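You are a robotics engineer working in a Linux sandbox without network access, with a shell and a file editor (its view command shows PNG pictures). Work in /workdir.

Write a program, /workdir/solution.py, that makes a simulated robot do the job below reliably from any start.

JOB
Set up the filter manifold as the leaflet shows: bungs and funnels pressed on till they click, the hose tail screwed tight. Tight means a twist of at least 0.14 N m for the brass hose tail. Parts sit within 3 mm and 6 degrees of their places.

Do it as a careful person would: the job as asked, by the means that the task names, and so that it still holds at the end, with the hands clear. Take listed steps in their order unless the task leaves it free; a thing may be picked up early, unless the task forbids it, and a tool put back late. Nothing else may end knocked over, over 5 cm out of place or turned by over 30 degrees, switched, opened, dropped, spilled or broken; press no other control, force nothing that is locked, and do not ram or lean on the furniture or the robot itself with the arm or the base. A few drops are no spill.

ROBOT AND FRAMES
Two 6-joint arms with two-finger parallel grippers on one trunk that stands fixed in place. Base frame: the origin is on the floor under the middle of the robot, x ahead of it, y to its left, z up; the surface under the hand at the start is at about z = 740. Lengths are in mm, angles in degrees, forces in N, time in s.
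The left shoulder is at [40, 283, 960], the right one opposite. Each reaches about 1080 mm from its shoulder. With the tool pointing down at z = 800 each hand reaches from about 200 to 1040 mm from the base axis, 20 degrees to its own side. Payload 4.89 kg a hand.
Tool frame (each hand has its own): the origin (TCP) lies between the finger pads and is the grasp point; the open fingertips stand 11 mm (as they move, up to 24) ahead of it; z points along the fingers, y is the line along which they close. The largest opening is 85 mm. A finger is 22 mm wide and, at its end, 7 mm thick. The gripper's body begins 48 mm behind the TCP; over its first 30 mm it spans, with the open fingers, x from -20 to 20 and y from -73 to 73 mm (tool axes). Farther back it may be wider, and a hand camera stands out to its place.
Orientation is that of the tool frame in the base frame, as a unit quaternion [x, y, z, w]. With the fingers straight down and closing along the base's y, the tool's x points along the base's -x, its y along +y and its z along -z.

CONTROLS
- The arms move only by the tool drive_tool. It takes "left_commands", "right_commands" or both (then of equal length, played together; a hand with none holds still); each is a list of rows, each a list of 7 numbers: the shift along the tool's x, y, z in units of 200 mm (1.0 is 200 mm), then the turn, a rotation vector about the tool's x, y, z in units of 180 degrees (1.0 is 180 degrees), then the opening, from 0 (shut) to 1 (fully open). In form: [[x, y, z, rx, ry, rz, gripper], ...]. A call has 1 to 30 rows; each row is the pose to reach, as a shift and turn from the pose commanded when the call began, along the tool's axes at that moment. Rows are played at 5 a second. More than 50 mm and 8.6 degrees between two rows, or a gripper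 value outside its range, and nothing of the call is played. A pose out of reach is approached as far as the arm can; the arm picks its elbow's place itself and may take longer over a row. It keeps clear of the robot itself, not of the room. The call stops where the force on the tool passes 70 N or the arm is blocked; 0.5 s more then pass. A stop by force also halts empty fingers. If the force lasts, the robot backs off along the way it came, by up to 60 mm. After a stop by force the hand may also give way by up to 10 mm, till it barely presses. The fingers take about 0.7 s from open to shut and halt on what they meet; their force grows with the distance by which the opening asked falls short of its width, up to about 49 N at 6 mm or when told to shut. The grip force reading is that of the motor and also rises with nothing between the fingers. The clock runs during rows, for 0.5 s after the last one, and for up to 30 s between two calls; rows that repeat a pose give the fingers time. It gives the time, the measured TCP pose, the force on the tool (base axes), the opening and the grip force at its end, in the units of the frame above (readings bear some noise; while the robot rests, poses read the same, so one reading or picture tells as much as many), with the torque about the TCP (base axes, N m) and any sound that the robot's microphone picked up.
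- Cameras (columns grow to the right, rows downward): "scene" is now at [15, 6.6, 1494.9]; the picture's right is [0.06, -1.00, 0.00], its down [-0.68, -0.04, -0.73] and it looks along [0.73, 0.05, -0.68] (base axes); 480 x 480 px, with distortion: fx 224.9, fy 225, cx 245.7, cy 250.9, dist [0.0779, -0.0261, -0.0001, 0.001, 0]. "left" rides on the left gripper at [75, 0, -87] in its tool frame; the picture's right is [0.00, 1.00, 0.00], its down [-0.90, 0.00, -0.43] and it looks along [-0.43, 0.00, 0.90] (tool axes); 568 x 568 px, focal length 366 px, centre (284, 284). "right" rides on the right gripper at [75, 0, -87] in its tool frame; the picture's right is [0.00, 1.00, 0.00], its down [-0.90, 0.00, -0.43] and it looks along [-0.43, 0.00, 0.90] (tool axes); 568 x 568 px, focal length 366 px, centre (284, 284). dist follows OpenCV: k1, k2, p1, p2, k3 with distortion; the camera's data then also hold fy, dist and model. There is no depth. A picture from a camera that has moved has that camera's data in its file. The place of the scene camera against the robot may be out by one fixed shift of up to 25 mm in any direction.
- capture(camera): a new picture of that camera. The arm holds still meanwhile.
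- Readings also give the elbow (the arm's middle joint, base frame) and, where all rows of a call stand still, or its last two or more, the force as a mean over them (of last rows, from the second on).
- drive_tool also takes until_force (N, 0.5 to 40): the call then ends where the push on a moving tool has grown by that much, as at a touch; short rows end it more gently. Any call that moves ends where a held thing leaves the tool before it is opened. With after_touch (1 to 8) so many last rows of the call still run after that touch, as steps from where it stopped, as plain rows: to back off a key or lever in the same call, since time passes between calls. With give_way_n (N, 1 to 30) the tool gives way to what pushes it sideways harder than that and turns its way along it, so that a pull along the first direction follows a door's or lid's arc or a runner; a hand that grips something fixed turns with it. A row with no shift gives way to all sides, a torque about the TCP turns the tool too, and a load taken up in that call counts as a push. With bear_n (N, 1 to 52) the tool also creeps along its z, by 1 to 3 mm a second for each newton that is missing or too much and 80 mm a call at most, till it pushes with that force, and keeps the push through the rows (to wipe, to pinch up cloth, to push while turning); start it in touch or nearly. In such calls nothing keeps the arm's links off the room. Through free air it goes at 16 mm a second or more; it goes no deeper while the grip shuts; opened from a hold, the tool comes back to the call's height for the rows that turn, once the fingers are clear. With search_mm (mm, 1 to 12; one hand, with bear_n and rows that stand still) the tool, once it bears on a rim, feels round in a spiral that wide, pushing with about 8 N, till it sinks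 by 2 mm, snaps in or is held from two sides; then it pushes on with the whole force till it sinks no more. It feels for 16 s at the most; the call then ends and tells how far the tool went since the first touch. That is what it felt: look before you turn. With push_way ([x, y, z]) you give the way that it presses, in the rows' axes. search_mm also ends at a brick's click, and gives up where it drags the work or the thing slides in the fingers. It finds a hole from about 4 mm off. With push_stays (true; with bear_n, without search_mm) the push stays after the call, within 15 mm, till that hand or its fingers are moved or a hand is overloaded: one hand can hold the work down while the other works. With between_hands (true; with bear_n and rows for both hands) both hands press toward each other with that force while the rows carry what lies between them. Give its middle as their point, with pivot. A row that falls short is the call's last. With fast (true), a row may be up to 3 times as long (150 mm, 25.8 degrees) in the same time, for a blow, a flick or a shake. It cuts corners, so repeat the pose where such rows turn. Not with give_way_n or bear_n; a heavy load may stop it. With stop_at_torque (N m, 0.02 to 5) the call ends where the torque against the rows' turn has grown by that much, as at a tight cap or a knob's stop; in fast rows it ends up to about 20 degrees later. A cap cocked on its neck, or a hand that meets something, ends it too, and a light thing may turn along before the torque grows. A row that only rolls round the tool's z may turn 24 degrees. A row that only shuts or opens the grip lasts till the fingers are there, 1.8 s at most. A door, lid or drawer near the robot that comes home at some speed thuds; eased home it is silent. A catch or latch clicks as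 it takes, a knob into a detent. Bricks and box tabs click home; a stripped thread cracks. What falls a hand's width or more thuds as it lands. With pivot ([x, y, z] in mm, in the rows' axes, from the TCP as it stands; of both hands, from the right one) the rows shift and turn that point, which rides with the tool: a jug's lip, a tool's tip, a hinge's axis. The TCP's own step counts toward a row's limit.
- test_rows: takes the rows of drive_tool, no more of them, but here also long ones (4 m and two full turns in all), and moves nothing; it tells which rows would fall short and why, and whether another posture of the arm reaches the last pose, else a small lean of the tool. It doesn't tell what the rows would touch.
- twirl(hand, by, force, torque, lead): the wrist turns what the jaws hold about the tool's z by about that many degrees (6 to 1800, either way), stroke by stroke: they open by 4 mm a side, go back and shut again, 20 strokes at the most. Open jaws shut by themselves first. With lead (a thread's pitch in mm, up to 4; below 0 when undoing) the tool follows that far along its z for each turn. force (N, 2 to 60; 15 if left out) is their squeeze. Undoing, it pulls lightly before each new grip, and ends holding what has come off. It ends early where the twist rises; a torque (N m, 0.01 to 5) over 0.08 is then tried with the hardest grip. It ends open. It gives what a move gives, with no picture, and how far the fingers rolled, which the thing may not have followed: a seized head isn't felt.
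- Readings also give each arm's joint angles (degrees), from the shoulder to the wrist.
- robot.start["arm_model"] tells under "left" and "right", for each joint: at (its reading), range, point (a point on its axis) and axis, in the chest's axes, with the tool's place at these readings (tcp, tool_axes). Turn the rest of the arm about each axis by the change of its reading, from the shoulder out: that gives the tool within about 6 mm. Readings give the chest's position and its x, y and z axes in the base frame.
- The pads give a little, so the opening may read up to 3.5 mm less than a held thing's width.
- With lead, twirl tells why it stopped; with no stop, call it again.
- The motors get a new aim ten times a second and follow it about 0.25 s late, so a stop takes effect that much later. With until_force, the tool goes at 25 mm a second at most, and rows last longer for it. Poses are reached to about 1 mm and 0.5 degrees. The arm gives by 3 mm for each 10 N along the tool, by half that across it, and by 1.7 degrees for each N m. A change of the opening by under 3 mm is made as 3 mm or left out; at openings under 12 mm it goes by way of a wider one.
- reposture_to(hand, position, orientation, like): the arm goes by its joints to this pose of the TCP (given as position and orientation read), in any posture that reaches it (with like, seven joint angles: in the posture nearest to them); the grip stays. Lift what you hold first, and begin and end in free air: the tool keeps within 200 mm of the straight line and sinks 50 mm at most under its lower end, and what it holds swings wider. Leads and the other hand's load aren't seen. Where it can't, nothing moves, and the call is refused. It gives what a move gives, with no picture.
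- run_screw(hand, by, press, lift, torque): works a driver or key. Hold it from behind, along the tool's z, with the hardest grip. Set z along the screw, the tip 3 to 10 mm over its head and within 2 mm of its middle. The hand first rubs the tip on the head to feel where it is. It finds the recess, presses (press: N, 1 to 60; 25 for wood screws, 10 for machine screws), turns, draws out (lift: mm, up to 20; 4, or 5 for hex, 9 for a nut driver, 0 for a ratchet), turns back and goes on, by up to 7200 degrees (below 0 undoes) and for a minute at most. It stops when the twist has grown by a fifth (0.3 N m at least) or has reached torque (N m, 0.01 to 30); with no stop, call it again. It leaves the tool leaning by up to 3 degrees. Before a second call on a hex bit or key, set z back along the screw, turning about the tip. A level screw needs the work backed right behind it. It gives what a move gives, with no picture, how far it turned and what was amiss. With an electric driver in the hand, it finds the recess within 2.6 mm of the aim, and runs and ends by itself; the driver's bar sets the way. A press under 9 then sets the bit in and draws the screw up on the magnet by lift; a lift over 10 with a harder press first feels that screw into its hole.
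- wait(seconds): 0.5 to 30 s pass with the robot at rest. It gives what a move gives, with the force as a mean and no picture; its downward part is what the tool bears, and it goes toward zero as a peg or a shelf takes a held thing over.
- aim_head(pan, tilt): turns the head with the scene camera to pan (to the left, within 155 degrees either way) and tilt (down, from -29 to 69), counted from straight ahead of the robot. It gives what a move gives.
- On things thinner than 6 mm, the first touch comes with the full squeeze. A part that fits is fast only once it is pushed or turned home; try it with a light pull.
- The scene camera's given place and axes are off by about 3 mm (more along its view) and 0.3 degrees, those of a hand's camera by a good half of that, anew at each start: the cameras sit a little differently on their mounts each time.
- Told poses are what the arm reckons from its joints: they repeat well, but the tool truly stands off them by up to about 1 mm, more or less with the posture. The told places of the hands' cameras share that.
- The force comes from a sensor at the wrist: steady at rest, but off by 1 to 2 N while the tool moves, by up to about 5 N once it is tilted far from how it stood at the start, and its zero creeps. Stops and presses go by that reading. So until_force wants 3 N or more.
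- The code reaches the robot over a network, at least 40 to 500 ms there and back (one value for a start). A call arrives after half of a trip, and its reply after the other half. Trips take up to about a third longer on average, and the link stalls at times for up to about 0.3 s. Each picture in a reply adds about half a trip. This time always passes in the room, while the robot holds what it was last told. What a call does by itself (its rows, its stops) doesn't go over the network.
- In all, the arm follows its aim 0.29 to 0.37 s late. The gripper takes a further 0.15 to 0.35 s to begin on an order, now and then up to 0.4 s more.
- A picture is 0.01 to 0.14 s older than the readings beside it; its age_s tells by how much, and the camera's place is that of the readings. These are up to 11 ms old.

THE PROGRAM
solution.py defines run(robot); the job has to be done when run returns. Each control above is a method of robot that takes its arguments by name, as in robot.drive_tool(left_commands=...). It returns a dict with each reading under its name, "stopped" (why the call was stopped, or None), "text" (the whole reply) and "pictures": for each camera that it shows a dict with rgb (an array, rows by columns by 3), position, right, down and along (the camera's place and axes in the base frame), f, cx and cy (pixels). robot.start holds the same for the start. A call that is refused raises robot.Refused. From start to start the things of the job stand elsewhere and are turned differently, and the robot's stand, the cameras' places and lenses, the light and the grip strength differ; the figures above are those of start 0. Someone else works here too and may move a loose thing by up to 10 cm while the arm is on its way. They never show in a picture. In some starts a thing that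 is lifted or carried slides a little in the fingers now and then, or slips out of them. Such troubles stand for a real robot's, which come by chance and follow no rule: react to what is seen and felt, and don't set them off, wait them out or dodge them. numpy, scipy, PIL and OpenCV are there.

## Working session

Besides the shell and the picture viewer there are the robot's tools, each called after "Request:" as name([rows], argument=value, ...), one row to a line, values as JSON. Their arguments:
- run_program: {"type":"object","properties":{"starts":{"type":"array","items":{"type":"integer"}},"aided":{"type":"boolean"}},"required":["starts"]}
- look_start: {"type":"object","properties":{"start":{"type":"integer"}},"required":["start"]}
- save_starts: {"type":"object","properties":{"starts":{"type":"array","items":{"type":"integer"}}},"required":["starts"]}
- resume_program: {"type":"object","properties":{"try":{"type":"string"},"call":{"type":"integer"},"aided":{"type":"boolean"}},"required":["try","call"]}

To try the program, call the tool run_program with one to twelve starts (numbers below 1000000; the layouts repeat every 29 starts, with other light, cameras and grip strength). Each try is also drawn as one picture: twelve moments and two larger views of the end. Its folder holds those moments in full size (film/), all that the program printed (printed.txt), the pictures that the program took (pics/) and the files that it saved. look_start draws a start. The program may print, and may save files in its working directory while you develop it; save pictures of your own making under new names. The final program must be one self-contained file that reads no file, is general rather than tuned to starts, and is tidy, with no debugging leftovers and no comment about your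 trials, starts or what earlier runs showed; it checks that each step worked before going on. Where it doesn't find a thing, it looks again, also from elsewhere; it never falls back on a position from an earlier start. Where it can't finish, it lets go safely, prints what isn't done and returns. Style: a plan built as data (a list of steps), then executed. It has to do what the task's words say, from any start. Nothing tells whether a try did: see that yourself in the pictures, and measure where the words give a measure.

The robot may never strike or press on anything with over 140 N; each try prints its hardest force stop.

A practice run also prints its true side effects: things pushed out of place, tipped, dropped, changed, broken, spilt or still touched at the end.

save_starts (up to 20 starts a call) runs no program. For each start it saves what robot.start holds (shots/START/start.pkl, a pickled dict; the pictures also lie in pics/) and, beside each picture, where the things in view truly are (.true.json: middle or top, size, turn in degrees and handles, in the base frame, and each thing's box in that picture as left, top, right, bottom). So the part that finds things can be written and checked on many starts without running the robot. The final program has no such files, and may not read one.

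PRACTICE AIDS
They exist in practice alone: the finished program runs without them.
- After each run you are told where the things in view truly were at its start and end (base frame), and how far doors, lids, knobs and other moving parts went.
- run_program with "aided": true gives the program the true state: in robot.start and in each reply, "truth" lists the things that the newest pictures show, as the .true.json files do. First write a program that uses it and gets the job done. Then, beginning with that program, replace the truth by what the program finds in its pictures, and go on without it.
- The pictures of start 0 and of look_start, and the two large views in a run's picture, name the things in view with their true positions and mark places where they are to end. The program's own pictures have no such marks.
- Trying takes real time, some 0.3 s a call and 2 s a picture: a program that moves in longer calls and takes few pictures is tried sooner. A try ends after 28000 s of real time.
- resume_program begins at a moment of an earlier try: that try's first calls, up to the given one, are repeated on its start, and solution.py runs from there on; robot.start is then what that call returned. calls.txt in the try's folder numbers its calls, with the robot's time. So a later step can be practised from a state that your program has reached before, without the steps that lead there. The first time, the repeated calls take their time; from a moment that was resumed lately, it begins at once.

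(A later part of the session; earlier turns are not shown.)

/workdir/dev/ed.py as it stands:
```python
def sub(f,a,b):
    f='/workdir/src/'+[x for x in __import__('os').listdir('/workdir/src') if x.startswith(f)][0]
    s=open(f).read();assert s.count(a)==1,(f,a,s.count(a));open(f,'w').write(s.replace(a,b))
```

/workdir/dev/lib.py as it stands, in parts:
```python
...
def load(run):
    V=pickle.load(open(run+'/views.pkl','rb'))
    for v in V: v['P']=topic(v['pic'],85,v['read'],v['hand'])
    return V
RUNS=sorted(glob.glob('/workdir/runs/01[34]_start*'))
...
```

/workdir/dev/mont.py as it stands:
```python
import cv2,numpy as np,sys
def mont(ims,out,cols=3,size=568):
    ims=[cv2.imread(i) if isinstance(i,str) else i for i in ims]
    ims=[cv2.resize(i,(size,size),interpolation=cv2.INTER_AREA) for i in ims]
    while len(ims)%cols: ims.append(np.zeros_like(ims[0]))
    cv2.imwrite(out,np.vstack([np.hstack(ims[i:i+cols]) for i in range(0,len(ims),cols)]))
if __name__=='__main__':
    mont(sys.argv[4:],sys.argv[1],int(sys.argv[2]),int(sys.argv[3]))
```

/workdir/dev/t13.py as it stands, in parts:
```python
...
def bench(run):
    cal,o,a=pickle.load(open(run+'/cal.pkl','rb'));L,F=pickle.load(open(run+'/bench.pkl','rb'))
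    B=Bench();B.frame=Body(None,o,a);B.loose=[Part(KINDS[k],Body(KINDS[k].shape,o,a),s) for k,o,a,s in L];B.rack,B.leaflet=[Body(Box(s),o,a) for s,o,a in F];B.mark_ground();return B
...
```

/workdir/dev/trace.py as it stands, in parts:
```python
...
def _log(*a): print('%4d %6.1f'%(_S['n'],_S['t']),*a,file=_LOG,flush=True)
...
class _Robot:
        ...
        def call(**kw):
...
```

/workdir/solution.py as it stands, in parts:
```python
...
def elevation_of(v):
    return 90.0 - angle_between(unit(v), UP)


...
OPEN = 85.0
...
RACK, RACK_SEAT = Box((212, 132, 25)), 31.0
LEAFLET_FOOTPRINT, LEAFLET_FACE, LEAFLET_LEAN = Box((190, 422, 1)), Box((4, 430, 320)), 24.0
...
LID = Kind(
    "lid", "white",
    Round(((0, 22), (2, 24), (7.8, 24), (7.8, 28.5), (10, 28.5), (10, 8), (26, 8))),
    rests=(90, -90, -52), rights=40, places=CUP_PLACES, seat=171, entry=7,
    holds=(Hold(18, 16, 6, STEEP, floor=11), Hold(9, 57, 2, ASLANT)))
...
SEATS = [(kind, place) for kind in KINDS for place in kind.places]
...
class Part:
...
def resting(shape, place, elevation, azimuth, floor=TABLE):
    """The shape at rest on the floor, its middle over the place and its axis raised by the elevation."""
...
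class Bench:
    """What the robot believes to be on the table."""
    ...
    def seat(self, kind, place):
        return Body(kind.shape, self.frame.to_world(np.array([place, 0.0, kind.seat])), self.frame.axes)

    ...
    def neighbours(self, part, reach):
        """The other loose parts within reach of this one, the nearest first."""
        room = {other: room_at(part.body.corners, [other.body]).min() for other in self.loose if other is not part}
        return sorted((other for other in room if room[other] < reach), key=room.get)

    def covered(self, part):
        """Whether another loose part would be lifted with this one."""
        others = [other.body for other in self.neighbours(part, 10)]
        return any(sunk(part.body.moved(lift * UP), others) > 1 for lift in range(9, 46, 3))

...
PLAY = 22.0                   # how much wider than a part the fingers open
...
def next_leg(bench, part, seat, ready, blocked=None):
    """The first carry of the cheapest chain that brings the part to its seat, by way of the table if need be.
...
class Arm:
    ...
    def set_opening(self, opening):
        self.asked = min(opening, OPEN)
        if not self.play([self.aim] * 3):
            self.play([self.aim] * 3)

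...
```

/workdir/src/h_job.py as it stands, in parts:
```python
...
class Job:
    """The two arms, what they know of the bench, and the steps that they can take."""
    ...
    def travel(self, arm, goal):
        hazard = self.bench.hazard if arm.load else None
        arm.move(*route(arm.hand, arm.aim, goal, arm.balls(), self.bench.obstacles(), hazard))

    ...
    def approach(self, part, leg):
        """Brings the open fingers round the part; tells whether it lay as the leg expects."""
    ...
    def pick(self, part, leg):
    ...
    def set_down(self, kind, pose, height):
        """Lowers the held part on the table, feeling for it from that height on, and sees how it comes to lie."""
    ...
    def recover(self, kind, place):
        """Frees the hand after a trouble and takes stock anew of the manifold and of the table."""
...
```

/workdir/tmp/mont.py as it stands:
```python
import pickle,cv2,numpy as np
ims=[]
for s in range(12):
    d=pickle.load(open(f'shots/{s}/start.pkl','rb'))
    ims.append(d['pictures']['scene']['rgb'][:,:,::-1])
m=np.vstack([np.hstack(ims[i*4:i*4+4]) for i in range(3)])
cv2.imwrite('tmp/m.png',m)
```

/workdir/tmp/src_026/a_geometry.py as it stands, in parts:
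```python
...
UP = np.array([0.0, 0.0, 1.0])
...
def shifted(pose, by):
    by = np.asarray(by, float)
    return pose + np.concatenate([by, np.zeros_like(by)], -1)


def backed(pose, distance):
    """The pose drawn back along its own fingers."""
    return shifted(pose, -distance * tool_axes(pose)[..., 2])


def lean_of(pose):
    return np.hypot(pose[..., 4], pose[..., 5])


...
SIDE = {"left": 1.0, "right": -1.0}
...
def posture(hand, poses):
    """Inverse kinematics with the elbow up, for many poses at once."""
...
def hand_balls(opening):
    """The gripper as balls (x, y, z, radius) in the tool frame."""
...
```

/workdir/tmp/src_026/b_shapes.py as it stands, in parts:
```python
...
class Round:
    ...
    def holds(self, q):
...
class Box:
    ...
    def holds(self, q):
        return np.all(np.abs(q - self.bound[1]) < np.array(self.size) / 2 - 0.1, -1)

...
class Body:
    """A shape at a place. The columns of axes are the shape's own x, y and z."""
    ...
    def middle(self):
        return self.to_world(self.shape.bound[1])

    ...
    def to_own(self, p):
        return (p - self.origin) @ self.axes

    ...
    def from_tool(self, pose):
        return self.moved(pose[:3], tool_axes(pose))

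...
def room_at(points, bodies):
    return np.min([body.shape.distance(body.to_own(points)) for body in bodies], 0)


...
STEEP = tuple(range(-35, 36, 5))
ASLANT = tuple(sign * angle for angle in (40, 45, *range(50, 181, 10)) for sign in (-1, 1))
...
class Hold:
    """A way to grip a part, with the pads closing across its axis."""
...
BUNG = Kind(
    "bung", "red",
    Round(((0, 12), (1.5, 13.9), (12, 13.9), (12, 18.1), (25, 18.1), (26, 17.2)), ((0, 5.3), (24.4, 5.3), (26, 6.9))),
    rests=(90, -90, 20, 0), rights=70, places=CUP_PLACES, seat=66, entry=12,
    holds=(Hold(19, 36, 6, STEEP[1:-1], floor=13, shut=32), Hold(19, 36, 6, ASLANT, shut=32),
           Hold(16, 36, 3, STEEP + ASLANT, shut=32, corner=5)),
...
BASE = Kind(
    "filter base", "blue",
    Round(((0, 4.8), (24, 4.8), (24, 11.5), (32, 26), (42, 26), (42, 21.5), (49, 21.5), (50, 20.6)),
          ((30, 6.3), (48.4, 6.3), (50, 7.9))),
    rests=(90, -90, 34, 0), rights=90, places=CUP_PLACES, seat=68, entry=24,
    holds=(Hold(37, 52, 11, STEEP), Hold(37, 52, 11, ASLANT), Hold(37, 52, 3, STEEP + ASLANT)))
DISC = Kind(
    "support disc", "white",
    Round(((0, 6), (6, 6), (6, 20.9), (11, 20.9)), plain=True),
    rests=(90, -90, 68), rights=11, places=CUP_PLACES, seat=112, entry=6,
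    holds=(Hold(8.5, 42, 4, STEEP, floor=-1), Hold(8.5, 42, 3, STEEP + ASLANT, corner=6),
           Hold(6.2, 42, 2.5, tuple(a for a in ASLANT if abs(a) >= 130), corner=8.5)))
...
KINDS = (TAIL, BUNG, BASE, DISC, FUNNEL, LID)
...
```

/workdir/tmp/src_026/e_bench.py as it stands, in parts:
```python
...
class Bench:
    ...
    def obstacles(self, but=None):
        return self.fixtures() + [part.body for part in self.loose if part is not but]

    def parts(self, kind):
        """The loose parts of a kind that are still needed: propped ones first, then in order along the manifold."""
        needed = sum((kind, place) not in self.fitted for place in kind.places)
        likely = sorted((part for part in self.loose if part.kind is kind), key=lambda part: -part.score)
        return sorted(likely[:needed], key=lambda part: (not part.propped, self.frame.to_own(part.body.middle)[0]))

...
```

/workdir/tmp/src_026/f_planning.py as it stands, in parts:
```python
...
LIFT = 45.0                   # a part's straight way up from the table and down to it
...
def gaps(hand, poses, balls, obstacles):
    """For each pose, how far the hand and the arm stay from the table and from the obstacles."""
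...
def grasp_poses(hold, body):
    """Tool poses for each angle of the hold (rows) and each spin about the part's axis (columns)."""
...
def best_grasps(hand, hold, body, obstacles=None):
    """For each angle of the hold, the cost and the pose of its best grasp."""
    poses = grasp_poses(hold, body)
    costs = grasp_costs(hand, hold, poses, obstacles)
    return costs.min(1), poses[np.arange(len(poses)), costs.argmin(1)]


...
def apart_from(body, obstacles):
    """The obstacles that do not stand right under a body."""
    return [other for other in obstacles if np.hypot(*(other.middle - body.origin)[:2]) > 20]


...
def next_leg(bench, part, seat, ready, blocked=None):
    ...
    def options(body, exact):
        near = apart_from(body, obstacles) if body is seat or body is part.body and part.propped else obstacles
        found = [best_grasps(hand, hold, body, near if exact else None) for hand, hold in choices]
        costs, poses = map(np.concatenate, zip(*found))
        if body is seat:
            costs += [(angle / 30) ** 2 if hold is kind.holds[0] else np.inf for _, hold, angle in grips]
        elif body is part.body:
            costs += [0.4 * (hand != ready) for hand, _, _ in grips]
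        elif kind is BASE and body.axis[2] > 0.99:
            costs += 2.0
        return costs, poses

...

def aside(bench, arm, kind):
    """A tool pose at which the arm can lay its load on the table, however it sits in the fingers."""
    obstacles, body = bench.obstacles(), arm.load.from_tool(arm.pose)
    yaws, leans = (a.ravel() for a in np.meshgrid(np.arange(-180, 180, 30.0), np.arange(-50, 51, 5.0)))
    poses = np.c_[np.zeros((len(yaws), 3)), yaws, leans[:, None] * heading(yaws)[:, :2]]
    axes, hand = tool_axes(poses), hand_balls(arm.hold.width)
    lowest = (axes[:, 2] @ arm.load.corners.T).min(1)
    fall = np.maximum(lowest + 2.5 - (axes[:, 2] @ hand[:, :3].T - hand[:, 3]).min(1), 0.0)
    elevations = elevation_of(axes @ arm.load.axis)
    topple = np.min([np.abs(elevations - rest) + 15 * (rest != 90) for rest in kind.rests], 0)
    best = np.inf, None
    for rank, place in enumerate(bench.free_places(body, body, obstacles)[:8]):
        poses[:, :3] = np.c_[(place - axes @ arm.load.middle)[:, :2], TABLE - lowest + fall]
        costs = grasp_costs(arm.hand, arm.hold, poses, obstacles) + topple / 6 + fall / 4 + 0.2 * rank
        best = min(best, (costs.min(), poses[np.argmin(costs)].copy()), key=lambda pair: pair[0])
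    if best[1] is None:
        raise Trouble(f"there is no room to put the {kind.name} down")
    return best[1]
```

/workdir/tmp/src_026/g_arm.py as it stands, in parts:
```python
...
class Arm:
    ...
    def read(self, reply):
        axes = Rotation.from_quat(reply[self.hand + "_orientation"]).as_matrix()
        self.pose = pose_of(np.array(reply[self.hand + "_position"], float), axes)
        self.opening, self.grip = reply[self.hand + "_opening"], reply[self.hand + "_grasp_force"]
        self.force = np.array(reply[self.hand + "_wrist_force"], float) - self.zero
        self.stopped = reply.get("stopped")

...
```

```bash
tail -n +31 /tmp/bash_jobs.1000/835dffb64e37/stdout; cat /tmp/bash_jobs.1000/835dffb64e37/stderr
```

```text
2
('bung', -90) 32 of 36 (909|36 r7) (882|32 r3) (881|31 r3) (780|-33 r5)
('bung', 0) 22 of 36 (1034|167 r17) (1025|144 r5) (807|99 r13) (769|68 r3) (1009|160 r3) (895|45 r13) (1023|173 r7) (891|37 r5) (941|53 r21) (931|42 r7) (1032|182 r1) (808|-33 r9) (765|-42 r6) (846|-93 r5)
('bung', 20) 27 of 36 (955|77 r45) (926|48 r12) (915|65 r32) (870|139 r12) (768|36 r6) (964|78 r6) (954|66 r13) (931|42 r11) (829|-50 r16)
('bung', 90) 35 of 36 (924|35 r2)
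('filter base', -90) 31 of 36 (891|42 r4) (952|64 r8) (940|51 r12) (929|39 r1) (807|-45 r3)
('filter base', 0) 31 of 36 (1005|156 r7) (951|64 r17) (946|57 r11) (908|58 r13) (809|-55 r10)
('filter base', 34) 29 of 36 (755|50 r4) (956|68 r6) (957|69 r7) (952|63 r12) (820|-40 r1) (813|-54 r9) (828|-66 r7)
('filter base', 90) 34 of 36 (898|43 r2) (933|45 r5)
('funnel', -90) 25 of 36 (988|111 r35) (928|49 r9) (731|31 r3) (714|-18 r8) (913|58 r9) (875|-10 r3) (907|19 r2) (835|-55 r16) (896|46 r3) (915|66 r19) (799|-50 r12)
('funnel', 1.7) 29 of 36 (895|46 r3) (912|23 r4) (939|48 r3) (890|0 r5) (772|9 r2) (855|5 r7) (787|-50 r2)
('funnel', 90) 28 of 36 (919|47 r6) (744|20 r1) (864|15 r3) (927|73 r27) (956|69 r4) (817|-39 r5) (917|66 r23) (797|-47 r9)
('hose tail', -12) 29 of 36 (914|40 r18) (704|-38 r6) (1004|149 r32) (977|122 r5) (952|67 r2) (901|51 r14) (950|138 r3)
('hose tail', 0) 28 of 36 (1035|185 r29) (793|94 r15) (825|-30 r2) (897|43 r15) (966|78 r7) (947|60 r26) (914|64 r9) (717|31 r6)
('hose tail', 90) 33 of 36 (678|-21 r2) (918|28 r6) (917|29 r6)
('lid', -90) 29 of 36 (952|80 r34) (933|78 r35) (909|54 r12) (946|60 r17) (961|74 r2) (934|46 r4) (941|91 r48)
('lid', -52) 24 of 36 (936|60 r17) (983|104 r39) (924|54 r1) (999|150 r49) (777|43 r6) (914|59 r21) (925|70 r32) (1021|166 r10) (943|55 r12) (956|68 r1) (941|52 r14) (835|-93 r2)
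('lid', 90) 23 of 36 (844|-27 r2) (911|35 r3) (770|40 r6) (891|42 r7) (1012|162 r36) (901|46 r10) (914|60 r21) (952|63 r3) (921|34 r3) (807|-27 r2) (895|46 r9) (789|-36 r4) (872|55 r17)
('support disc', -90) 22 of 36 (895|18 r5) (894|14 r3) (714|12 r2) (708|-17 r5) (710|-18 r5) (674|-24 r8) (877|23 r7) (847|-8 r1) (927|41 r15) (893|6 r1) (952|63 r7) (782|-3 r1) (843|-7 r1) (766|-12 r2)
('support disc', 68) 22 of 36 (932|55 r23) (747|42 r16) (893|43 r4) (904|55 r17) (987|132 r47) (889|35 r4) (954|67 r16) (857|-33 r4) (927|36 r3) (962|-182 r33) (1009|158 r11) (827|-72 r19) (798|-39 r8) (834|32 r1)
('support disc', 90) 21 of 36 (845|-29 r3) (1040|172 r20) (722|18 r1) (1002|153 r52) (702|2 r1) (1034|179 r4) (987|132 r49) (1000|145 r35) (893|5 r1) (939|50 r18) (951|64 r10) (859|10 r1) (707|28 r3) (716|21 r1) (821|13 r1)

real	11m39.522s
user	22m6.543s
sys	0m0.578s
```

```bash
cd /workdir/dev && cat > t53.py <<'E'
"""For the cases with no leg: is there any pick at all, under variants?"""
import lib
from lib import *
from t13 import bench
import multiprocessing as mp, dataclasses
R=[r for r in pickle.load(open('/workdir/tmp/t52.pkl','rb')) if not r[2]]
def stage(run,kind):
    B=bench([x for x in RUNS[:12] if x[-2:]==run][0])
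    for k in KINDS:
        for p in k.places:
            B.loose.remove(B.parts(k)[0])
            if k is kind and p==k.places[-1]: return B
            B.fitted.append((k,p))
def free(B,hold,body,play=22,hover=70,lean=53,gapmin=3.5,spare=4):
    n=0
    for hand in SIDE:
        fl=grasp_poses(hold,body).reshape(-1,6);fl=fl[lean_of(fl)<lean]
        if not len(fl): continue
        sp=posture(hand,np.stack([fl,backed(fl,hover),shifted(fl,LIFT*UP)]))['spare'].min(0);fl=fl[sp>spare]
        if not len(fl): continue
        checks=[(fl,hold.width),(shifted(fl,LIFT*UP),hold.width)]+[(backed(fl,w),hold.width+play) for w in (0,hover/2,hover)]
        floor,gap=np.min([gaps(hand,at,hand_balls(o),B.obstacles()) for at,o in checks],0)
        n+=((floor>1.8)&(gap>gapmin)).sum()
    return n
ALL=STEEP+ASLANT
EXTRA={'lid':[Hold(20,16,4,tuple(a for a in ASLANT if abs(a)<=50),floor=11),Hold(9,57,2,STEEP)],
 'funnel':[Hold(60,55,5,ALL),Hold(8,52,5,ALL)],'bung':[Hold(6,28,3,ALL)],'filter base':[Hold(8,9.6,4,ALL),Hold(46,43,2,ALL)],
 'support disc':[],'hose tail':[Hold(36,11,2,ALL)]}
def one(r):
    kind=[k for k in KINDS if k.name==r[0]][0];B=stage(r[3],kind);body=Body(kind.shape,r[4],r[5])
    V=[{},dict(play=10),dict(lean=62),dict(gapmin=1,spare=1),dict(play=10,gapmin=1,spare=1,lean=58)]
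    return [sum(free(B,h,body,**v) for h in kind.holds) for v in V]+[free(B,h,body) for h in EXTRA[r[0]]]
if __name__=='__main__':
    with mp.Pool(2) as P: O=P.map(one,R)
    for name in sorted({r[0] for r in R}):
        A=np.array([o for r,o in zip(R,O) if r[0]==name])>0
        print(name,len(A),'pick exists',A[:,0].sum(),'gained by [play lean margins all | extra holds]',(A[:,1:]&~A[:,:1]).sum(0))
E
time python3 t53.py
```

```text
bung 28 pick exists 0 gained by [play lean margins all | extra holds] [ 7  0  7 15  6]
filter base 19 pick exists 0 gained by [play lean margins all | extra holds] [2 0 9 9 8 3]
funnel 26 pick exists 0 gained by [play lean margins all | extra holds] [0 0 6 6 4 8]
hose tail 18 pick exists 0 gained by [play lean margins all | extra holds] [ 3  0  4 10  2]
lid 32 pick exists 0 gained by [play lean margins all | extra holds] [0 0 4 5 0 0]
support disc 43 pick exists 0 gained by [play lean margins all | extra holds] [1 0 4 5]
real	1m47.867s
user	3m6.805s
sys	0m4.489s
```

```bash
cd /workdir/dev && grep -n "PLAY" ../src/*.py | cut -c1-170; cat ed.py; cat drop.py; cat trace.py; cat ../build.sh
```

```text
../src/f_planning.py:8:PLAY = 22.0                   # how much wider than a part the fingers open
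../src/f_planning.py:144:        checks += [(backed(tried, way), hold.width + PLAY) for way in (0, HOVER / 2, HOVER)]
../src/f_planning.py:159:    floor, gap = gaps(hand, pose[None], hand_balls(hold.width + PLAY), obstacles)
../src/g_arm.py:108:        self.set_opening(width + PLAY)
../src/h_job.py:126:        arm.asked, arm.hold = min(leg.hold.width + PLAY, OPEN), leg.hold
../src/h_job.py:296:        arm.asked = hold.width + PLAY
def sub(f,a,b):
    f='/workdir/src/'+[x for x in __import__('os').listdir('/workdir/src') if x.startswith(f)][0]
    s=open(f).read();assert s.count(a)==1,(f,a,s.count(a));open(f,'w').write(s.replace(a,b))

# ======== practice only: lets go of loads in mid air, to exercise the recovery
_DROP={'p':0.16};MOST_TROUBLES=4
_Robot0=_Robot
class _Robot(_Robot0):
    def __init__(s,r):
        super().__init__(r);s.rng=np.random.default_rng(int(abs(sum(r.start['left_position'])*10+sum(r.start['right_position'])*170)));s.count={}
    def drive_tool(s,**kw):
        call=_Robot0.__getattr__(s,'drive_tool');arm=_S['job'].arm;key=arm.hand+'_commands'
        f=_sys._getframe(1);names=[]
        while f: names.append(f.f_code.co_name);f=f.f_back
        if arm.load and len(kw)==1 and key in kw and 'travel' in names and 'free_hand' not in names:
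            kind=_kindof(arm.load)
            if s.rng.random()<_DROP['p']*{TAIL:1.5,DISC:2.5,FUNNEL:.6,BUNG:.7}.get(kind,1) and s.count.get(kind,0)<2:
                s.count[kind]=s.count.get(kind,0)+1
                rows=[list(r) for r in kw[key]];k=s.rng.integers(len(rows));rows=(rows+rows[-1:]*3)[:k+3]
                for r in rows[k:]: r[6]=min(arm.hold.width+14,85)/85
                r=call(**{key:rows});_log('##### DROP',kind.name,k,len(kw[key]),np.array(r[arm.hand+'_position']))
                _S.setdefault('troubles',[]).append('DROP '+kind.name[-4:])
                r=dict(call(**{key:[[0,0,0,0,0,0,min(arm.hold.width+14,85)/85]]*2}));r['stopped']='the held thing left the tool';r[arm.hand+'_opening']=arm.opening
                return r
        return call(**kw)
_inst=Job.install
def _install(s,kind,place):
    if (kind,place) not in SEATS: return
    try: _inst(s,kind,place)
    except GivingUp as e:
        _log('XXXXX gave up',e);_S.setdefault('troubles',[]).append('GAVE UP %s %s'%(kind.name,str(e)[:40]))
        for k in KINDS[KINDS.index(kind):]:
            if (k,place) in SEATS: SEATS.remove((k,place))
        with suppress(Trouble): s.free_hand()
Job.install=_install
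PLAN=[(n,_install if n[-1].isdigit() else f,a) for n,f,a in PLAN]
def _tinit(s,*a):
    Exception.__init__(s,*a);_log('!!!!!',type(s).__name__,*a)
    if 'left the fingers' not in a[0]: _S.setdefault('troubles',[]).append('%d:%s'%(_S['n'],a[0][:40]))
Trouble.__init__=_tinit


# ======== practice instrumentation (not part of the final program)
import sys as _sys, pickle as _pickle, time as _time, traceback as _tb
np.set_printoptions(suppress=True,linewidth=200,precision=1)
_LOG=open('log.txt','w');_PICS=[];_S={'truth':[],'n':0,'t':0,'job':None}
def _log(*a): print('%4d %6.1f'%(_S['n'],_S['t']),*a,file=_LOG,flush=True)
def _who():
    f=_sys._getframe(2);n=[]
    while f and len(n)<9:
        if f.f_code.co_name not in('wrapper','call','advance','install','play','follow','run','_run','<module>','<listcomp>') and 'self' in f.f_locals and isinstance(f.f_locals['self'],(Arm,Job)): n.append(f.f_code.co_name)
        f=f.f_back
    return '<'.join(n[:3])
class _Robot:
    def __init__(s,r): s.r=r;s.start=r.start;s.Refused=r.Refused
    def __getattr__(s,name):
        def call(**kw):
            r=getattr(s.r,name)(**kw);_S['n']+=1;_S['t']=r.get('time_s',_S['t'])
            if name=='capture':
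                t=r.get('truth');_S['truth']=(t['things'] if isinstance(t,dict) else t) or [];_S['pic']=r['pictures'][kw['camera']]
            else:
                h=kw.get('hand') or ('left' if 'left_commands' in kw else 'right')
                p=pose_of(np.array(r[h+'_position']),Rotation.from_quat(r[h+'_orientation']).as_matrix())
                ex={k:v for k,v in r.items() if k not in('text','pictures','truth','stopped','time_s') and not k.startswith(('left','right','chest','head','stopped'))}
                _log('  ',h[0],_who(),len(kw.get(h+'_commands',[])),{k:v for k,v in kw.items() if 'comm' not in k and k not in('hand','push_way')} or '',p,'F',r[h+'_wrist_force'],'o',r[h+'_opening'],'g',r[h+'_grasp_force'],str(r['stopped']).split(': ')[-1][:40] if r['stopped'] else '',ex or '')
            return r
        return call
_KN={'hose tail':'brass','bung':'bung','filter base':'base','support disc':'disc','funnel':'amber','lid':'lid'}
def _err(kind,body):
    c=[t for t in _S['truth'] if _KN[kind.name] in t['name']]
    if not c: return ''
    t=min(c,key=lambda t:np.linalg.norm(t['centre']-body.middle))
    return 'ERR %s tilt %.1f true %s'%(body.middle-t['centre'],angle_between(body.axis,UP),t['tilt'])
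def _b(b): return None if b is None else (b.origin.copy(),b.axes.copy())
def _wrap(cls,name,after=None,before=None):
    f=getattr(cls,name)
    def wrapper(*a,**k):
        if before: before(*a,**k)
        r=f(*a,**k)
        if after: after(r,*a,**k)
        return r
    setattr(cls,name,wrapper)
def _kindof(body): return [k for k in KINDS if k.shape is body.shape][0]
def _pic(r,arm):
    B=_S['job'].bench
    _PICS.append(dict(n=_S['n'],who=_who(),hand=arm.hand,pose=arm.pose.copy(),opening=arm.opening,mount=arm.mount.copy(),truth=_S['truth'],data={k:v for k,v in _S['pic'].items() if k!='rgb'},
        frame=_b(B.frame),fitted=[(KINDS.index(k),p) for k,p in B.fitted],loose=[(KINDS.index(p.kind),*_b(p.body)) for p in B.loose],fixtures=[(f.shape.size,*_b(f)) for f in (B.rack,B.leaflet) if f],
        load=arm.load and (KINDS.index(_kindof(arm.load)),*_b(arm.load)),hold=arm.hold and arm.hold.height))
    _log('  ',arm.hand[0],'PICTURE',len(_PICS)-1,_who())
_wrap(Arm,'picture',_pic)
_fit0=fit
def fit(*a,**k):
    r=_fit0(*a,**k);_S['fit']=r;return r
_bf0=best_fit
def best_fit(pic,guesses,*a,**k):
    b,s=_bf0(pic,guesses,*a,**k);g=guesses[0];_S['fit']=Fit(np.append(b.middle-g.middle,[0,0,angle_between(b.axis,g.axis)]),None,s,0,None);return b,s
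def _f(): r=_S['fit'];return 'sup %.2f n %d ch %s'%(r.support,r.count,r.change)
_wrap(Bench,'confirm',lambda r,s,pic,part,*a:(_sys._getframe(2).f_code.co_name!='absorb' or not r) and _log('      confirm',part.kind.name,part.body.middle,r,_f(),_err(part.kind,part.body)))
def _man(r,s,*a,**k):
    t=[t for t in _S['truth'] if 'manif' in t['name']]
    _log('      manifold',r,_f(),*(('ERR',s.frame.to_world(np.array([17.3,0,0]))[:2]-t[0]['centre'][:2],'%.1f'%wrap(bearing(s.frame.axes[:,0])-t[0]['yaw'])) if t else()))
_wrap(Bench,'track_manifold',_man)
_wrap(Arm,'watch_load',lambda r,s,*a:_log('      load',_f(),r,_err(_kindof(s.load),s.held()[0])))
_wrap(Arm,'note_load',lambda r,s,*a:_log('      note',_f(),'at',s.load.to_world(s.hold.height*UP),_err(_kindof(s.load),s.held()[0])))
_wrap(Bench,'find_seat',lambda r,s,*a:_log('      seat',_f()))
_wrap(Bench,'examine',lambda r,s,pic,k,p:_log('      seated',bool(r and sits(r,s.seat(k,p))),_f(),k.name,r is not None,_err(k,s.seat(k,p))))
_wrap(Arm,'lower',lambda r,s,pose,*a:_log('      lowered: off',wrap(s.pose-pose)),lambda s,pose,*a:_log('      lower to',pose))
_wrap(Job,'install',None,lambda s,k,p:_log('=====',k.name,p))
_wrap(Job,'recover',None,lambda s,k,p:_log('+++ recover'))
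_wrap(Job,'approach',None,lambda s,part,leg:_log('--- pick',part.kind.name,part.body.middle,part.body.axis,leg.hand,leg.hold.height,leg.pick,leg.put,leg.final))
_wrap(Job,'survey',lambda r,s:_log('survey',s.bench.frame.origin,[a.mount for a in s.arms.values()],[(p.kind.name,p.body.middle.round().tolist(),round(p.score,2)) for p in s.bench.loose]))
_wrap(Job,'__init__',lambda r,s,*a:_S.update(job=s))
_ti=Trouble.__init__
def _tinit(s,*a): Exception.__init__(s,*a);_log('!!!!!',type(s).__name__,*a);_S.setdefault('troubles',[]).append('%d:%s'%(_S['n'],a[0][:48]))
Trouble.__init__=_tinit
_run=run
def run(robot):
    t=_time.time()
    try: _run(_Robot(robot))
    except Exception: _log(_tb.format_exc());print(_tb.format_exc().strip().split('\n')[-1][:150])
    _pickle.dump(_PICS,open('pics.pkl','wb'))
    print('calls',_S['n'],'pics',len(_PICS),'real %.0f'%(_time.time()-t),'cpu %.0f'%_time.process_time(),_S.get('troubles',''))
_wrap(Bench,'settle',lambda r,s,pics,part:_log('      settle',part.kind.name,r,part.body.middle,'propped',part.propped,'score %.2f'%part.score,_err(part.kind,part.body)))
_wrap(Job,'hunt',None,lambda s,k:_log('+++ hunt',k.name))
#!/bin/bash
cd /workdir; cat src/*.py "$@" > solution.py; python3 -m pyflakes solution.py 2>/dev/null; python3 -c "import ast;ast.parse(open('solution.py').read())"; wc -l solution.py
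```

```bash
cd /workdir/dev && python3 - <<'E'
from ed import sub
sub('a','from dataclasses import dataclass, field','from dataclasses import dataclass, field, replace')
sub('b','''    keyed: bool = False       # it needs the pads square to a nut
''','''    keyed: bool = False       # it needs the pads square to a nut
    play: float = 22.0        # how much wider than the part the fingers open on their way to it
    margin: float = 3.5       # how far the hand keeps from other things
''')
sub('b','''    pressing: Hold = None     # how the fingertips press it till it clicks
''','''    pressing: Hold = None     # how the fingertips press it till it clicks
    makeshifts: tuple = ()    # further holds that only serve to get it out of a cramped spot
''')
sub('b','''    pressing=Hold(26, 12, 0, STEEP, floor=26))''','''    pressing=Hold(26, 12, 0, STEEP, floor=26), makeshifts=(Hold(6, 28, 3, STEEP + ASLANT, shut=24),))''')
sub('b','''Hold(37, 52, 3, STEEP + ASLANT)))''','''Hold(37, 52, 3, STEEP + ASLANT)),
    makeshifts=(Hold(8, 9.6, 4, STEEP + ASLANT),))''')
sub('b','''    pressing=Hold(68, 46, 0, STEEP, floor=68))''','''    pressing=Hold(68, 46, 0, STEEP, floor=68),
    makeshifts=(Hold(60, 55, 5, STEEP + ASLANT), Hold(8, 52, 5, STEEP + ASLANT)))''')
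sub('b','''Hold(9, 57, 2, ASLANT)))''','''Hold(9, 57, 2, ASLANT)),
    makeshifts=(Hold(20, 16, 4, tuple(a for a in ASLANT if abs(a) <= 50), floor=11),))''')
sub('f','''PLAY = 22.0                   # how much wider than a part the fingers open
''','')
sub('f','hold.width + PLAY) for way','hold.width + hold.play) for way')
sub('f','hand_balls(hold.width + PLAY)','hand_balls(hold.width + hold.play)')
sub('f','np.where(spare > 4, np.clip','np.where(spare > hold.margin + 0.5, np.clip')
sub('f','(floor > 1.8) & (gap > 3.5)','(floor > 1.8) & (gap > hold.margin)')
sub('f','def next_leg(bench, part, seat, ready, blocked=None):','def next_leg(bench, part, seat, ready, blocked=None, cramped=False):')
sub('f','''    carry ends on the table away from that. Gives None if there is no such chain.
''','''    carry ends on the table away from that. With cramped, grips with little room count too. Gives None if there
    is no such chain.
''')
sub('f','''    choices = [(hand, hold) for hand in SIDE for hold in kind.holds]
''','''    narrow = tuple(replace(hold, play=10.0, margin=1.0) for hold in kind.holds + kind.makeshifts) if cramped else ()
    choices = list(product(SIDE, kind.holds + narrow))
''')
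sub('g','self.set_opening(width + PLAY)','self.set_opening(width + self.hold.play if self.hold else width)')
sub('h','min(leg.hold.width + PLAY, OPEN), leg.hold','leg.hold.width + leg.hold.play, leg.hold')
sub('h','arm.asked = hold.width + PLAY','arm.asked, arm.hold = hold.width + hold.play, hold')
sub('h','''        for part in bench.parts(kind):
            leg = not bench.covered(part) and next_leg(bench, part, bench.seat(kind, place), self.arm.hand)
            if leg:
                return part, leg
        for blocked in bench.parts(kind):
            for part in bench.neighbours(blocked, 90):
                leg = next_leg(bench, part, bench.seat(part.kind, part.kind.places[-1]), self.arm.hand, blocked)
                if leg:
                    blocked.doubtful = True
                    return part, leg
        raise''','''        for cramped in (False, True):
            for part in bench.parts(kind):
                leg = not bench.covered(part) and next_leg(bench, part, bench.seat(kind, place), hand, None, cramped)
                if leg:
                    return part, leg
            for blocked in bench.parts(kind):
                for part in bench.neighbours(blocked, 90):
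                    leg = next_leg(bench, part, bench.seat(part.kind, part.kind.places[-1]), hand, blocked, cramped)
                    if leg:
                        blocked.doubtful = True
                        return part, leg
        raise''')
sub('h','''one that is in the way of it."""
        bench = self.bench
''','''one that is in the way of it."""
        bench, hand = self.bench, self.arm.hand
''')
E
cd /workdir && ./build.sh && awk 'length>120' solution.py; cd dev; cat > t54.py <<'E'
from lib import *
from t53 import R,stage
import multiprocessing as mp
def one(r):
    kind=[k for k in KINDS if k.name==r[0]][0];B=stage(r[3],kind);part=Part(kind,Body(kind.shape,r[4],r[5]));B.loose.append(part)
    t=time.time();leg=next_leg(B,part,B.seat(kind,kind.places[-1]),'right',None,True)
    return leg and '%g/%d>%d'%(leg.hold.height,lean_of(leg.pick),elevation_of(leg.goal.axis)),time.time()-t
if __name__=='__main__':
    o,a,lo,la,ro,ra=pickle.load(open('/workdir/tmp/s130.pkl','rb'))
    B=Bench();B.fitted=SEATS[:-1];B.frame=Body(None,o,a);B.leaflet=Body(LEAFLET_FACE,lo,la);B.rack=Body(RACK,ro,ra)
    B.ground=cv2.convexHull(np.array([[560,-330],[560,400],[900,400],[900,-330]],np.float32))
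    part=Part(LID,resting(LID.shape,[998,-11],90,0));B.loose.append(part)
    for c in (False,True):
        t=time.time();leg=next_leg(B,part,B.seat(LID,105.),'right',None,c);print(c,leg and (leg.hand,leg.hold,leg.pick,leg.put),time.time()-t,flush=True)
    with mp.Pool(2) as P: O=P.map(one,R)
    for name in sorted({r[0] for r in R}):
        S=[o for r,o in zip(R,O) if r[0]==name];print(name,sum(bool(o[0]) for o in S),'of',len(S),'%.0fs'%max(o[1] for o in S),[o[0] for o in S if o[0]])
E
time python3 t54.py
```

```text
2006 solution.py
False None 0.4669914245605469
True ('right', Hold(height=20, width=16, bite=4, angles=(-40, 40, -45, 45, -50, 50), floor=11, shut=0.0, corner=0.0, keyed=False, play=10.0, margin=1.0), array([993.23, -24.1 , 776.61,  70.  ,  13.68,  37.59]), array([ 636.06, -285.  ,  776.61,   -0.  ,   40.  ,    0.  ])) 0.8390634059906006
bung 17 of 28 18s ['16/41>90', '16/35>90', '6/29>20', '6/30>20', '6/9>20', '6/0>20', '19/31>90', '19/22>20', '6/10>20', '19/10>20', '19/45>90', '6/9>-90', '16/48>90', '6/9>-90', '6/20>20', '6/22>20', '6/22>20']
filter base 13 of 19 16s ['8/3>34', '8/39>0', '8/19>34', '37/9>34', '8/30>-90', '8/10>-90', '8/15>34', '8/22>34', '37/9>34', '8/22>34', '8/39>0', '8/3>34', '8/22>34']
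funnel 15 of 26 8s ['8/40>1', '60/0>90', '60/15>90', '8/40>1', '8/0>90', '8/40>1', '60/20>90', '8/50>1', '60/4>90', '8/36>1', '60/0>90', '8/40>1', '8/9>-90', '36/39>1', '8/40>75']
hose tail 9 of 18 13s ['7/24>0', '28/50>68', '28/27>68', '7/9>0', '31/19>0', '31/14>0', '7/12>0', '31/22>68', '28/31>68']
lid 5 of 32 3s ['18/35>90', '18/29>90', '18/20>90', '9/9>-52', '9/6>-52']
support disc 5 of 43 11s ['8.5/10>68', '6.2/9>-90', '8.5/4>68', '8.5/21>90', '8.5/13>90']
real	4m33.354s
user	8m52.049s
sys	0m4.162s
```

```bash
cd /workdir/dev && python3 - <<'E'
import re
s=open('../src/f_planning.py').read()
f=s[s.index('def next_leg'):s.index('def aside')].replace('def next_leg','def _leg_to')
f=f.replace("costs += [(angle / 30) ** 2 if hold is kind.holds[0] else np.inf for _, hold, angle in grips]","costs += 0")
f=f.replace("apart_from(body, obstacles) if body is seat or body is part.body and part.propped else obstacles","obstacles")
open('cramp.py','w').write('''

# ======== practice only: sets parts down in cramped spots
'''+f+'''
_PL={}
def _any(B,kind,b,holds):
    return any(best_grasps(h,hold,b,B.obstacles())[0].min()<np.inf for h in SIDE for hold in holds)
def _spot(B,part,rng):
    kind=part.kind;B.loose.remove(part)
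    try:
        narrow=[replace(h,play=10.,margin=1.3) for h in kind.holds+kind.makeshifts];n=0
        for _ in range(4000):
            e=rng.choice([r for r in kind.rests if not (kind is BASE and r in (90,0) or kind is BUNG and r==0 or kind is DISC and r==90)])
            b=resting(kind.shape,B.frame.origin+rng.uniform(-1,1,size=3)*[130,170,0],e,rng.uniform(0,360));pts=b.corners
            if not(room_at(pts,B.obstacles()).min()>3 and B.leaflet.to_own(pts)[:,0].max()<-5): continue
            if room_at(pts,B.obstacles()).min()>15 and b.middle[0]<890: continue
            if min(room_at(pts+h*UP,B.obstacles()).min() for h in (15,30,45))<2: continue
            n+=1
            if n>120: break
            if not _any(B,kind,b,kind.holds) and _any(B,kind,b,narrow): return b
    finally: B.loose.append(part)
_carry=Job.carry
def _plant(s,kind,place):
    B=s.bench
    if place!=kind.places[-1] or _PL.get(kind,0) is None or not B.parts(kind): return _carry(s,kind,place)
    part=B.parts(kind)[0]
    if kind not in _PL: _PL[kind]=_spot(B,part,np.random.default_rng(int(B.frame.origin[0]*10)))
    goal=_PL[kind];leg=goal and _leg_to(B,part,goal,s.arm.hand,None,True)
    if not leg: _PL[kind]=None;print('no planting',kind.name);return
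    if not s.approach(part,leg): return
    s.pick(part,leg)
    if not leg.final: return s.stage(kind,leg)
    _PL[kind]=None;arm=s.arm
    s.travel(arm,shifted(leg.put,LIFT*UP))
    s.set_down(kind,shifted(leg.put,leg.goal.middle-arm.load.from_tool(leg.put).middle),10)
    _log('##### PLANTED',kind.name,goal.middle,elevation_of(goal.axis));print('planted',kind.name,goal.middle.round(),round(elevation_of(goal.axis)))
    s.recover(kind,place)
Job.carry=_plant
_choose=Job.choose
def _ch(s,kind,place):
    part,leg=_choose(s,kind,place)
    if leg.hold.margin<2: print('  cramped leg',part.kind.name,leg.hold.height,round(lean_of(leg.pick)))
    return part,leg
Job.choose=_ch
MOST_TROUBLES=4
'''+open('drop.py').read().split("        return call(**kw)\n")[1])
E
cd .. && ./build.sh dev/trace.py dev/cramp.py
```

```text
2212 solution.py
```

Request:
run_program(starts=[101,3,10,17], aided=true)

```text
start 101: the program ran to its end; ended at 1780 s after 1005 calls; force stops 0; side effects: none; picture: runs/027_start101/film.png
truly, at the start (base frame, mm): steel manifold middle [871.0, 28.0, 779.0], turned -92.0 degrees; blue filter base middle [670.0, 303.0, 765.0], turned 54.0 degrees; white support disc middle [770.0, 341.0, 776.0], turned -93.0 degrees; funnel lid middle [818.0, -363.0, 753.0], turned -135.0 degrees; blue filter base middle [665.0, 201.0, 765.0], turned -18.0 degrees; white support disc middle [845.0, 338.0, 776.0], turned -93.0 degrees; funnel lid middle [986.0, -62.0, 753.0], turned -81.0 degrees; blue filter base middle [1077.0, 418.0, 765.0], turned 128.0 degrees; white support disc middle [920.0, 335.0, 776.0], turned -93.0 degrees; funnel lid middle [982.0, -370.0, 753.0], turned -59.0 degrees; red bung middle [761.0, 61.0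, 753.0], turned -1.0 degrees; amber funnel middle [704.0, -218.0, 767.0], turned 43.0 degrees; red bung middle [671.0, 82.0, 753.0], turned -149.0 degrees; amber funnel middle [723.0, -342.0, 767.0], turned -68.0 degrees; red bung middle [699.0, -66.0, 753.0], turned -170.0 degrees; amber funnel middle [874.0, -252.0, 767.0], turned -62.0 degrees
truly, at the end (base frame, mm): steel manifold middle [871.0, 28.0, 779.0], turned -92.0 degrees; blue filter base middle [872.0, 46.0, 833.0], turned 33.0 degrees; funnel lid middle [873.0, 46.0, 924.0], turned -98.0 degrees; blue filter base middle [665.0, 201.0, 765.0], turned -18.0 degrees; funnel lid middle [875.0, 151.0, 924.0], turned -73.0 degrees; blue filter base middle [874.0, 151.0, 833.0], turned 115.0 degrees; white support disc middle [920.0, 335.0, 776.0], turned -93.0 degrees; funnel lid middle [982.0, -370.0, 753.0], turned -59.0 degrees; amber funnel middle [874.0, 151.0, 884.0], turned 157.0 degrees; amber funnel middle [723.0, -342.0, 767.0], turned -68.0 degrees; red bung middle [694.0, 116.0, 753.0], turned 26.0 degrees; amber funnel middle [872.0, 46.0, 884.0], turned -50.0 degrees; brass hose tail middle [1000.0, 9.0, 750.0], turned 174.0 degrees
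planted hose tail [996.   7. 751.] 0
Taking up the hose tail anew: no grip brings a hose tail to its place.
Taking up the hose tail anew: no grip brings a hose tail to its place.
Taking up the hose tail anew: no grip brings a hose tail to its place.
Taking up the hose tail anew: no grip brings a hose tail to its place.
The filter manifold is set up.
calls 1005 pics 353 real 2144 cpu 409 ['113:no grip brings a hose tail to its place', '137:no grip brings a hose tail to its place', '161:no grip brings a hose tail to its place', '191:no grip brings a hose tail to its place', '215:no grip brings a hose tail to its place', 'GAVE UP hose tail no grip brings a hose tail to its place', 'GAVE UP bung a part does not get to its seat']

start 3: the program ran to its end; ended at 3061 s after 1455 calls; force stops 0; side effects: none; picture: runs/027_start3/film.png
truly, at the start (base frame, mm): steel manifold middle [850.0, 222.0, 779.0], turned -90.0 degrees; blue filter base middle [669.0, 363.0, 765.0], turned -5.0 degrees; white support disc middle [687.0, 587.0, 776.0], turned -99.0 degrees; funnel lid middle [774.0, -145.0, 753.0], turned 27.0 degrees; blue filter base middle [952.0, 667.0, 765.0], turned 175.0 degrees; white support disc middle [761.0, 576.0, 776.0], turned -99.0 degrees; funnel lid middle [773.0, -15.0, 753.0], turned -123.0 degrees; blue filter base middle [983.0, 353.0, 765.0], turned -134.0 degrees; white support disc middle [836.0, 564.0, 776.0], turned -99.0 degrees; funnel lid middle [910.0, -187.0, 753.0], turned 15.0 degrees; red bung middle [736.0, 300.0, 753.0], turned 85.0 degrees; amber funnel middle [724.0, 108.0, 767.0], turned -166.0 degrees; red bung middle [747.0, 239.0, 753.0], turned -129.0 degrees; amber funnel middle [966.0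, 239.0, 767.0], turned -86.0 degrees; red bung middle [684.0, 28.0, 753.0], turned -85.0 degrees; amber funnel middle [1025.0, -80.0, 767.0], turned 117.0 degrees
truly, at the end (base frame, mm): steel manifold middle [850.0, 223.0, 779.0], turned -90.0 degrees; blue filter base middle [850.0, 241.0, 833.0], turned -15.0 degrees; funnel lid middle [850.0, 241.0, 924.0], turned 67.0 degrees; blue filter base middle [849.0, 345.0, 833.0], turned 128.0 degrees; funnel lid middle [850.0, 345.0, 924.0], turned -103.0 degrees; blue filter base middle [850.0, 135.0, 833.0], turned 112.0 degrees; white support disc middle [849.0, 135.0, 858.0], turned 157.0 degrees; funnel lid middle [910.0, -187.0, 753.0], turned 15.0 degrees; amber funnel middle [850.0, 241.0, 884.0], turned -152.0 degrees; red bung middle [850.0, 240.0, 819.0], turned -129.0 degrees; amber funnel middle [849.0, 345.0, 884.0], turned -30.0 degrees; amber funnel middle [908.0, 176.0, 767.0], turned 17.0 degrees; brass hose tail middle [850.0, 55.0, 808.0], turned 60.0 degrees
planted hose tail [912. 182. 750.] -12
Taking up the bung anew: the part has left the fingers.
planted bung [885. 305. 753.] -90
  cramped leg bung 6 10
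planted filter base [931. 124. 758.] 34
Taking up the support disc anew: the support disc is not between the fingers.
Taking up the support disc anew: the fingers closed on 0 mm, not on the support disc.
Taking up the support disc anew: the part has left the fingers.
Taking up the support disc anew: the part has left the fingers.
planted support disc [892. 305. 746.] -90
Taking up the funnel anew: the part has left the fingers.
planted funnel [911. 176. 767.] 2
Taking up the funnel anew: no grip brings a funnel to its place.
Taking up the funnel anew: no grip brings a funnel to its place.
Taking up the funnel anew: no grip brings a funnel to its place.
Taking up the funnel anew: no grip brings a funnel to its place.
The filter manifold is set up.
calls 1455 pics 540 real 3470 cpu 662 ['601:the support disc is not between the fing', '651:the fingers closed on 0 mm, not on the s', '1269:no grip brings a funnel to its place', '1305:no grip brings a funnel to its place', '1341:no grip brings a funnel to its place', '1377:no grip brings a funnel to its place', '1413:no grip brings a funnel to its place', 'GAVE UP funnel no grip brings a funnel to its place']

start 10: the program ran to its end; ended at 2162 s after 998 calls; force stops 0; side effects: none; picture: runs/027_start10/film.png
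truly, at the start (base frame, mm): steel manifold middle [888.0, 85.0, 779.0], turned -91.0 degrees; blue filter base middle [838.0, 501.0, 765.0], turned 38.0 degrees; white support disc middle [715.0, 395.0, 776.0], turned -90.0 degrees; funnel lid middle [695.0, -290.0, 753.0], turned -12.0 degrees; blue filter base middle [599.0, 112.0, 765.0], turned -158.0 degrees; white support disc middle [790.0, 395.0, 776.0], turned -90.0 degrees; funnel lid middle [604.0, -258.0, 753.0], turned -15.0 degrees; blue filter base middle [618.0, 347.0, 765.0], turned -118.0 degrees; white support disc middle [865.0, 395.0, 776.0], turned -90.0 degrees; funnel lid middle [947.0, -272.0, 753.0], turned 168.0 degrees; red bung middle [657.0, 28.0, 753.0], turned -50.0 degrees; amber funnel middle [772.0, -93.0, 767.0], turned 63.0 degrees; red bung middle [599.0, -19.0, 753.0], turned 180.0 degrees; amber funnel middle [666.0, -101.0, 767.0], turned -169.0 degrees; red bung middle [719.0, 179.0, 753.0], turned 120.0 degrees; amber funnel middle [693.0, -197.0, 767.0], turned -10.0 degrees
truly, at the end (base frame, mm): steel manifold middle [888.0, 85.0, 779.0], turned -91.0 degrees; white support disc middle [715.0, 395.0, 776.0], turned -90.0 degrees; funnel lid middle [695.0, -290.0, 753.0], turned -12.0 degrees; blue filter base middle [599.0, 112.0, 765.0], turned -158.0 degrees; funnel lid middle [890.0, 208.0, 924.0], turned 1.0 degrees; funnel lid middle [888.0, 104.0, 924.0], turned -164.0 degrees; amber funnel middle [890.0, 208.0, 884.0], turned -114.0 degrees; red bung middle [727.0, 143.0, 753.0], turned -90.0 degrees; amber funnel middle [888.0, 103.0, 884.0], turned 169.0 degrees; amber funnel middle [693.0, -197.0, 767.0], turned -10.0 degrees; brass hose tail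 middle [886.0, -82.0, 808.0], turned -121.0 degrees
planted hose tail [967. -64. 751.] 0
  cramped leg hose tail 31 20
Taking up the bung anew: the fingers closed on 30 mm, not on the bung.
Taking up the bung anew: the part has left the fingers.
Taking up the lid anew: the lid has swung too far in the fingers.
The filter manifold is set up.
calls 998 pics 350 real 2518 cpu 354 ['425:the fingers closed on 30 mm, not on the ', 'GAVE UP bung a part does not get to its seat', '922:the lid has swung too far in the fingers']

start 17: the program ran to its end; ended at 2485 s after 1428 calls; force stops 3, the hardest at 70 N; side effects: none; picture: runs/027_start17/film.png
truly, at the start (base frame, mm): steel manifold middle [750.0, 81.0, 779.0], turned -95.0 degrees; blue filter base middle [939.0, 462.0, 765.0], turned -115.0 degrees; white support disc middle [665.0, 395.0, 776.0], turned -90.0 degrees; funnel lid middle [622.0, -283.0, 753.0], turned 82.0 degrees; blue filter base middle [574.0, 45.0, 765.0], turned 25.0 degrees; white support disc middle [740.0, 395.0, 776.0], turned -90.0 degrees; funnel lid middle [568.0, -44.0, 753.0], turned -22.0 degrees; blue filter base middle [567.0, 462.0, 765.0], turned -157.0 degrees; white support disc middle [815.0, 395.0, 776.0], turned -90.0 degrees; funnel lid middle [891.0, -49.0, 753.0], turned 179.0 degrees; red bung middle [900.0, 142.0, 753.0], turned -176.0 degrees; amber funnel middle [561.0, -184.0, 767.0], turned -104.0 degrees; red bung middle [559.0, 169.0, 753.0], turned -17.0 degrees; amber funnel middle [659.0, -181.0, 767.0], turned -70.0 degrees; red bung middle [748.0, -182.0, 753.0], turned 5.0 degrees; amber funnel middle [908.0, -326.0, 767.0], turned 84.0 degrees
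truly, at the end (base frame, mm): steel manifold middle [750.0, 81.0, 779.0], turned -95.0 degrees; white support disc middle [743.0, -6.0, 858.0], turned -170.0 degrees; funnel lid middle [575.0, -47.0, 753.0], turned -84.0 degrees; funnel lid middle [751.0, 98.0, 924.0], turned -6.0 degrees; blue filter base middle [751.0, 98.0, 833.0], turned 169.0 degrees; funnel lid middle [759.0, 203.0, 924.0], turned -156.0 degrees; amber funnel middle [751.0, 98.0, 884.0], turned -5.0 degrees; amber funnel middle [760.0, 203.0, 884.0], turned -146.0 degrees; amber funnel middle [743.0, -6.0, 884.0], turned -171.0 degrees; brass hose tail middle [847.0, -195.0, 750.0], turned 81.0 degrees
Taking up the hose tail anew: the fingers closed on 0 mm, not on the hose tail.
Taking up the hose tail anew: the fingers closed on 0 mm, not on the hose tail.
Taking up the hose tail anew: the fingers closed on 0 mm, not on the hose tail.
Taking up the hose tail anew: the fingers closed on 0 mm, not on the hose tail.
planted bung [710. 209. 757.] 20
planted filter base [805. 146. 758.] 34
  cramped leg filter base 37 17
planted support disc [789. -47. 747.] 68
  cramped leg support disc 8.5 5
Taking up the support disc anew: the fingers closed on 0 mm, not on the support disc.
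  cramped leg support disc 8.5 5
planted funnel [818. 224. 767.] 2
The filter manifold is set up.
calls 1428 pics 508 real 2852 cpu 453 ['38:the fingers closed on 0 mm, not on the h', '68:the fingers closed on 0 mm, not on the h', '97:the fingers closed on 0 mm, not on the h', '127:the fingers closed on 0 mm, not on the h', '157:the fingers closed on 0 mm, not on the h', 'GAVE UP hose tail the fingers closed on 0 mm, not on the h', '541:the fingers closed on 0 mm, not on the s', 'GAVE UP lid a part does not get to its seat']
```

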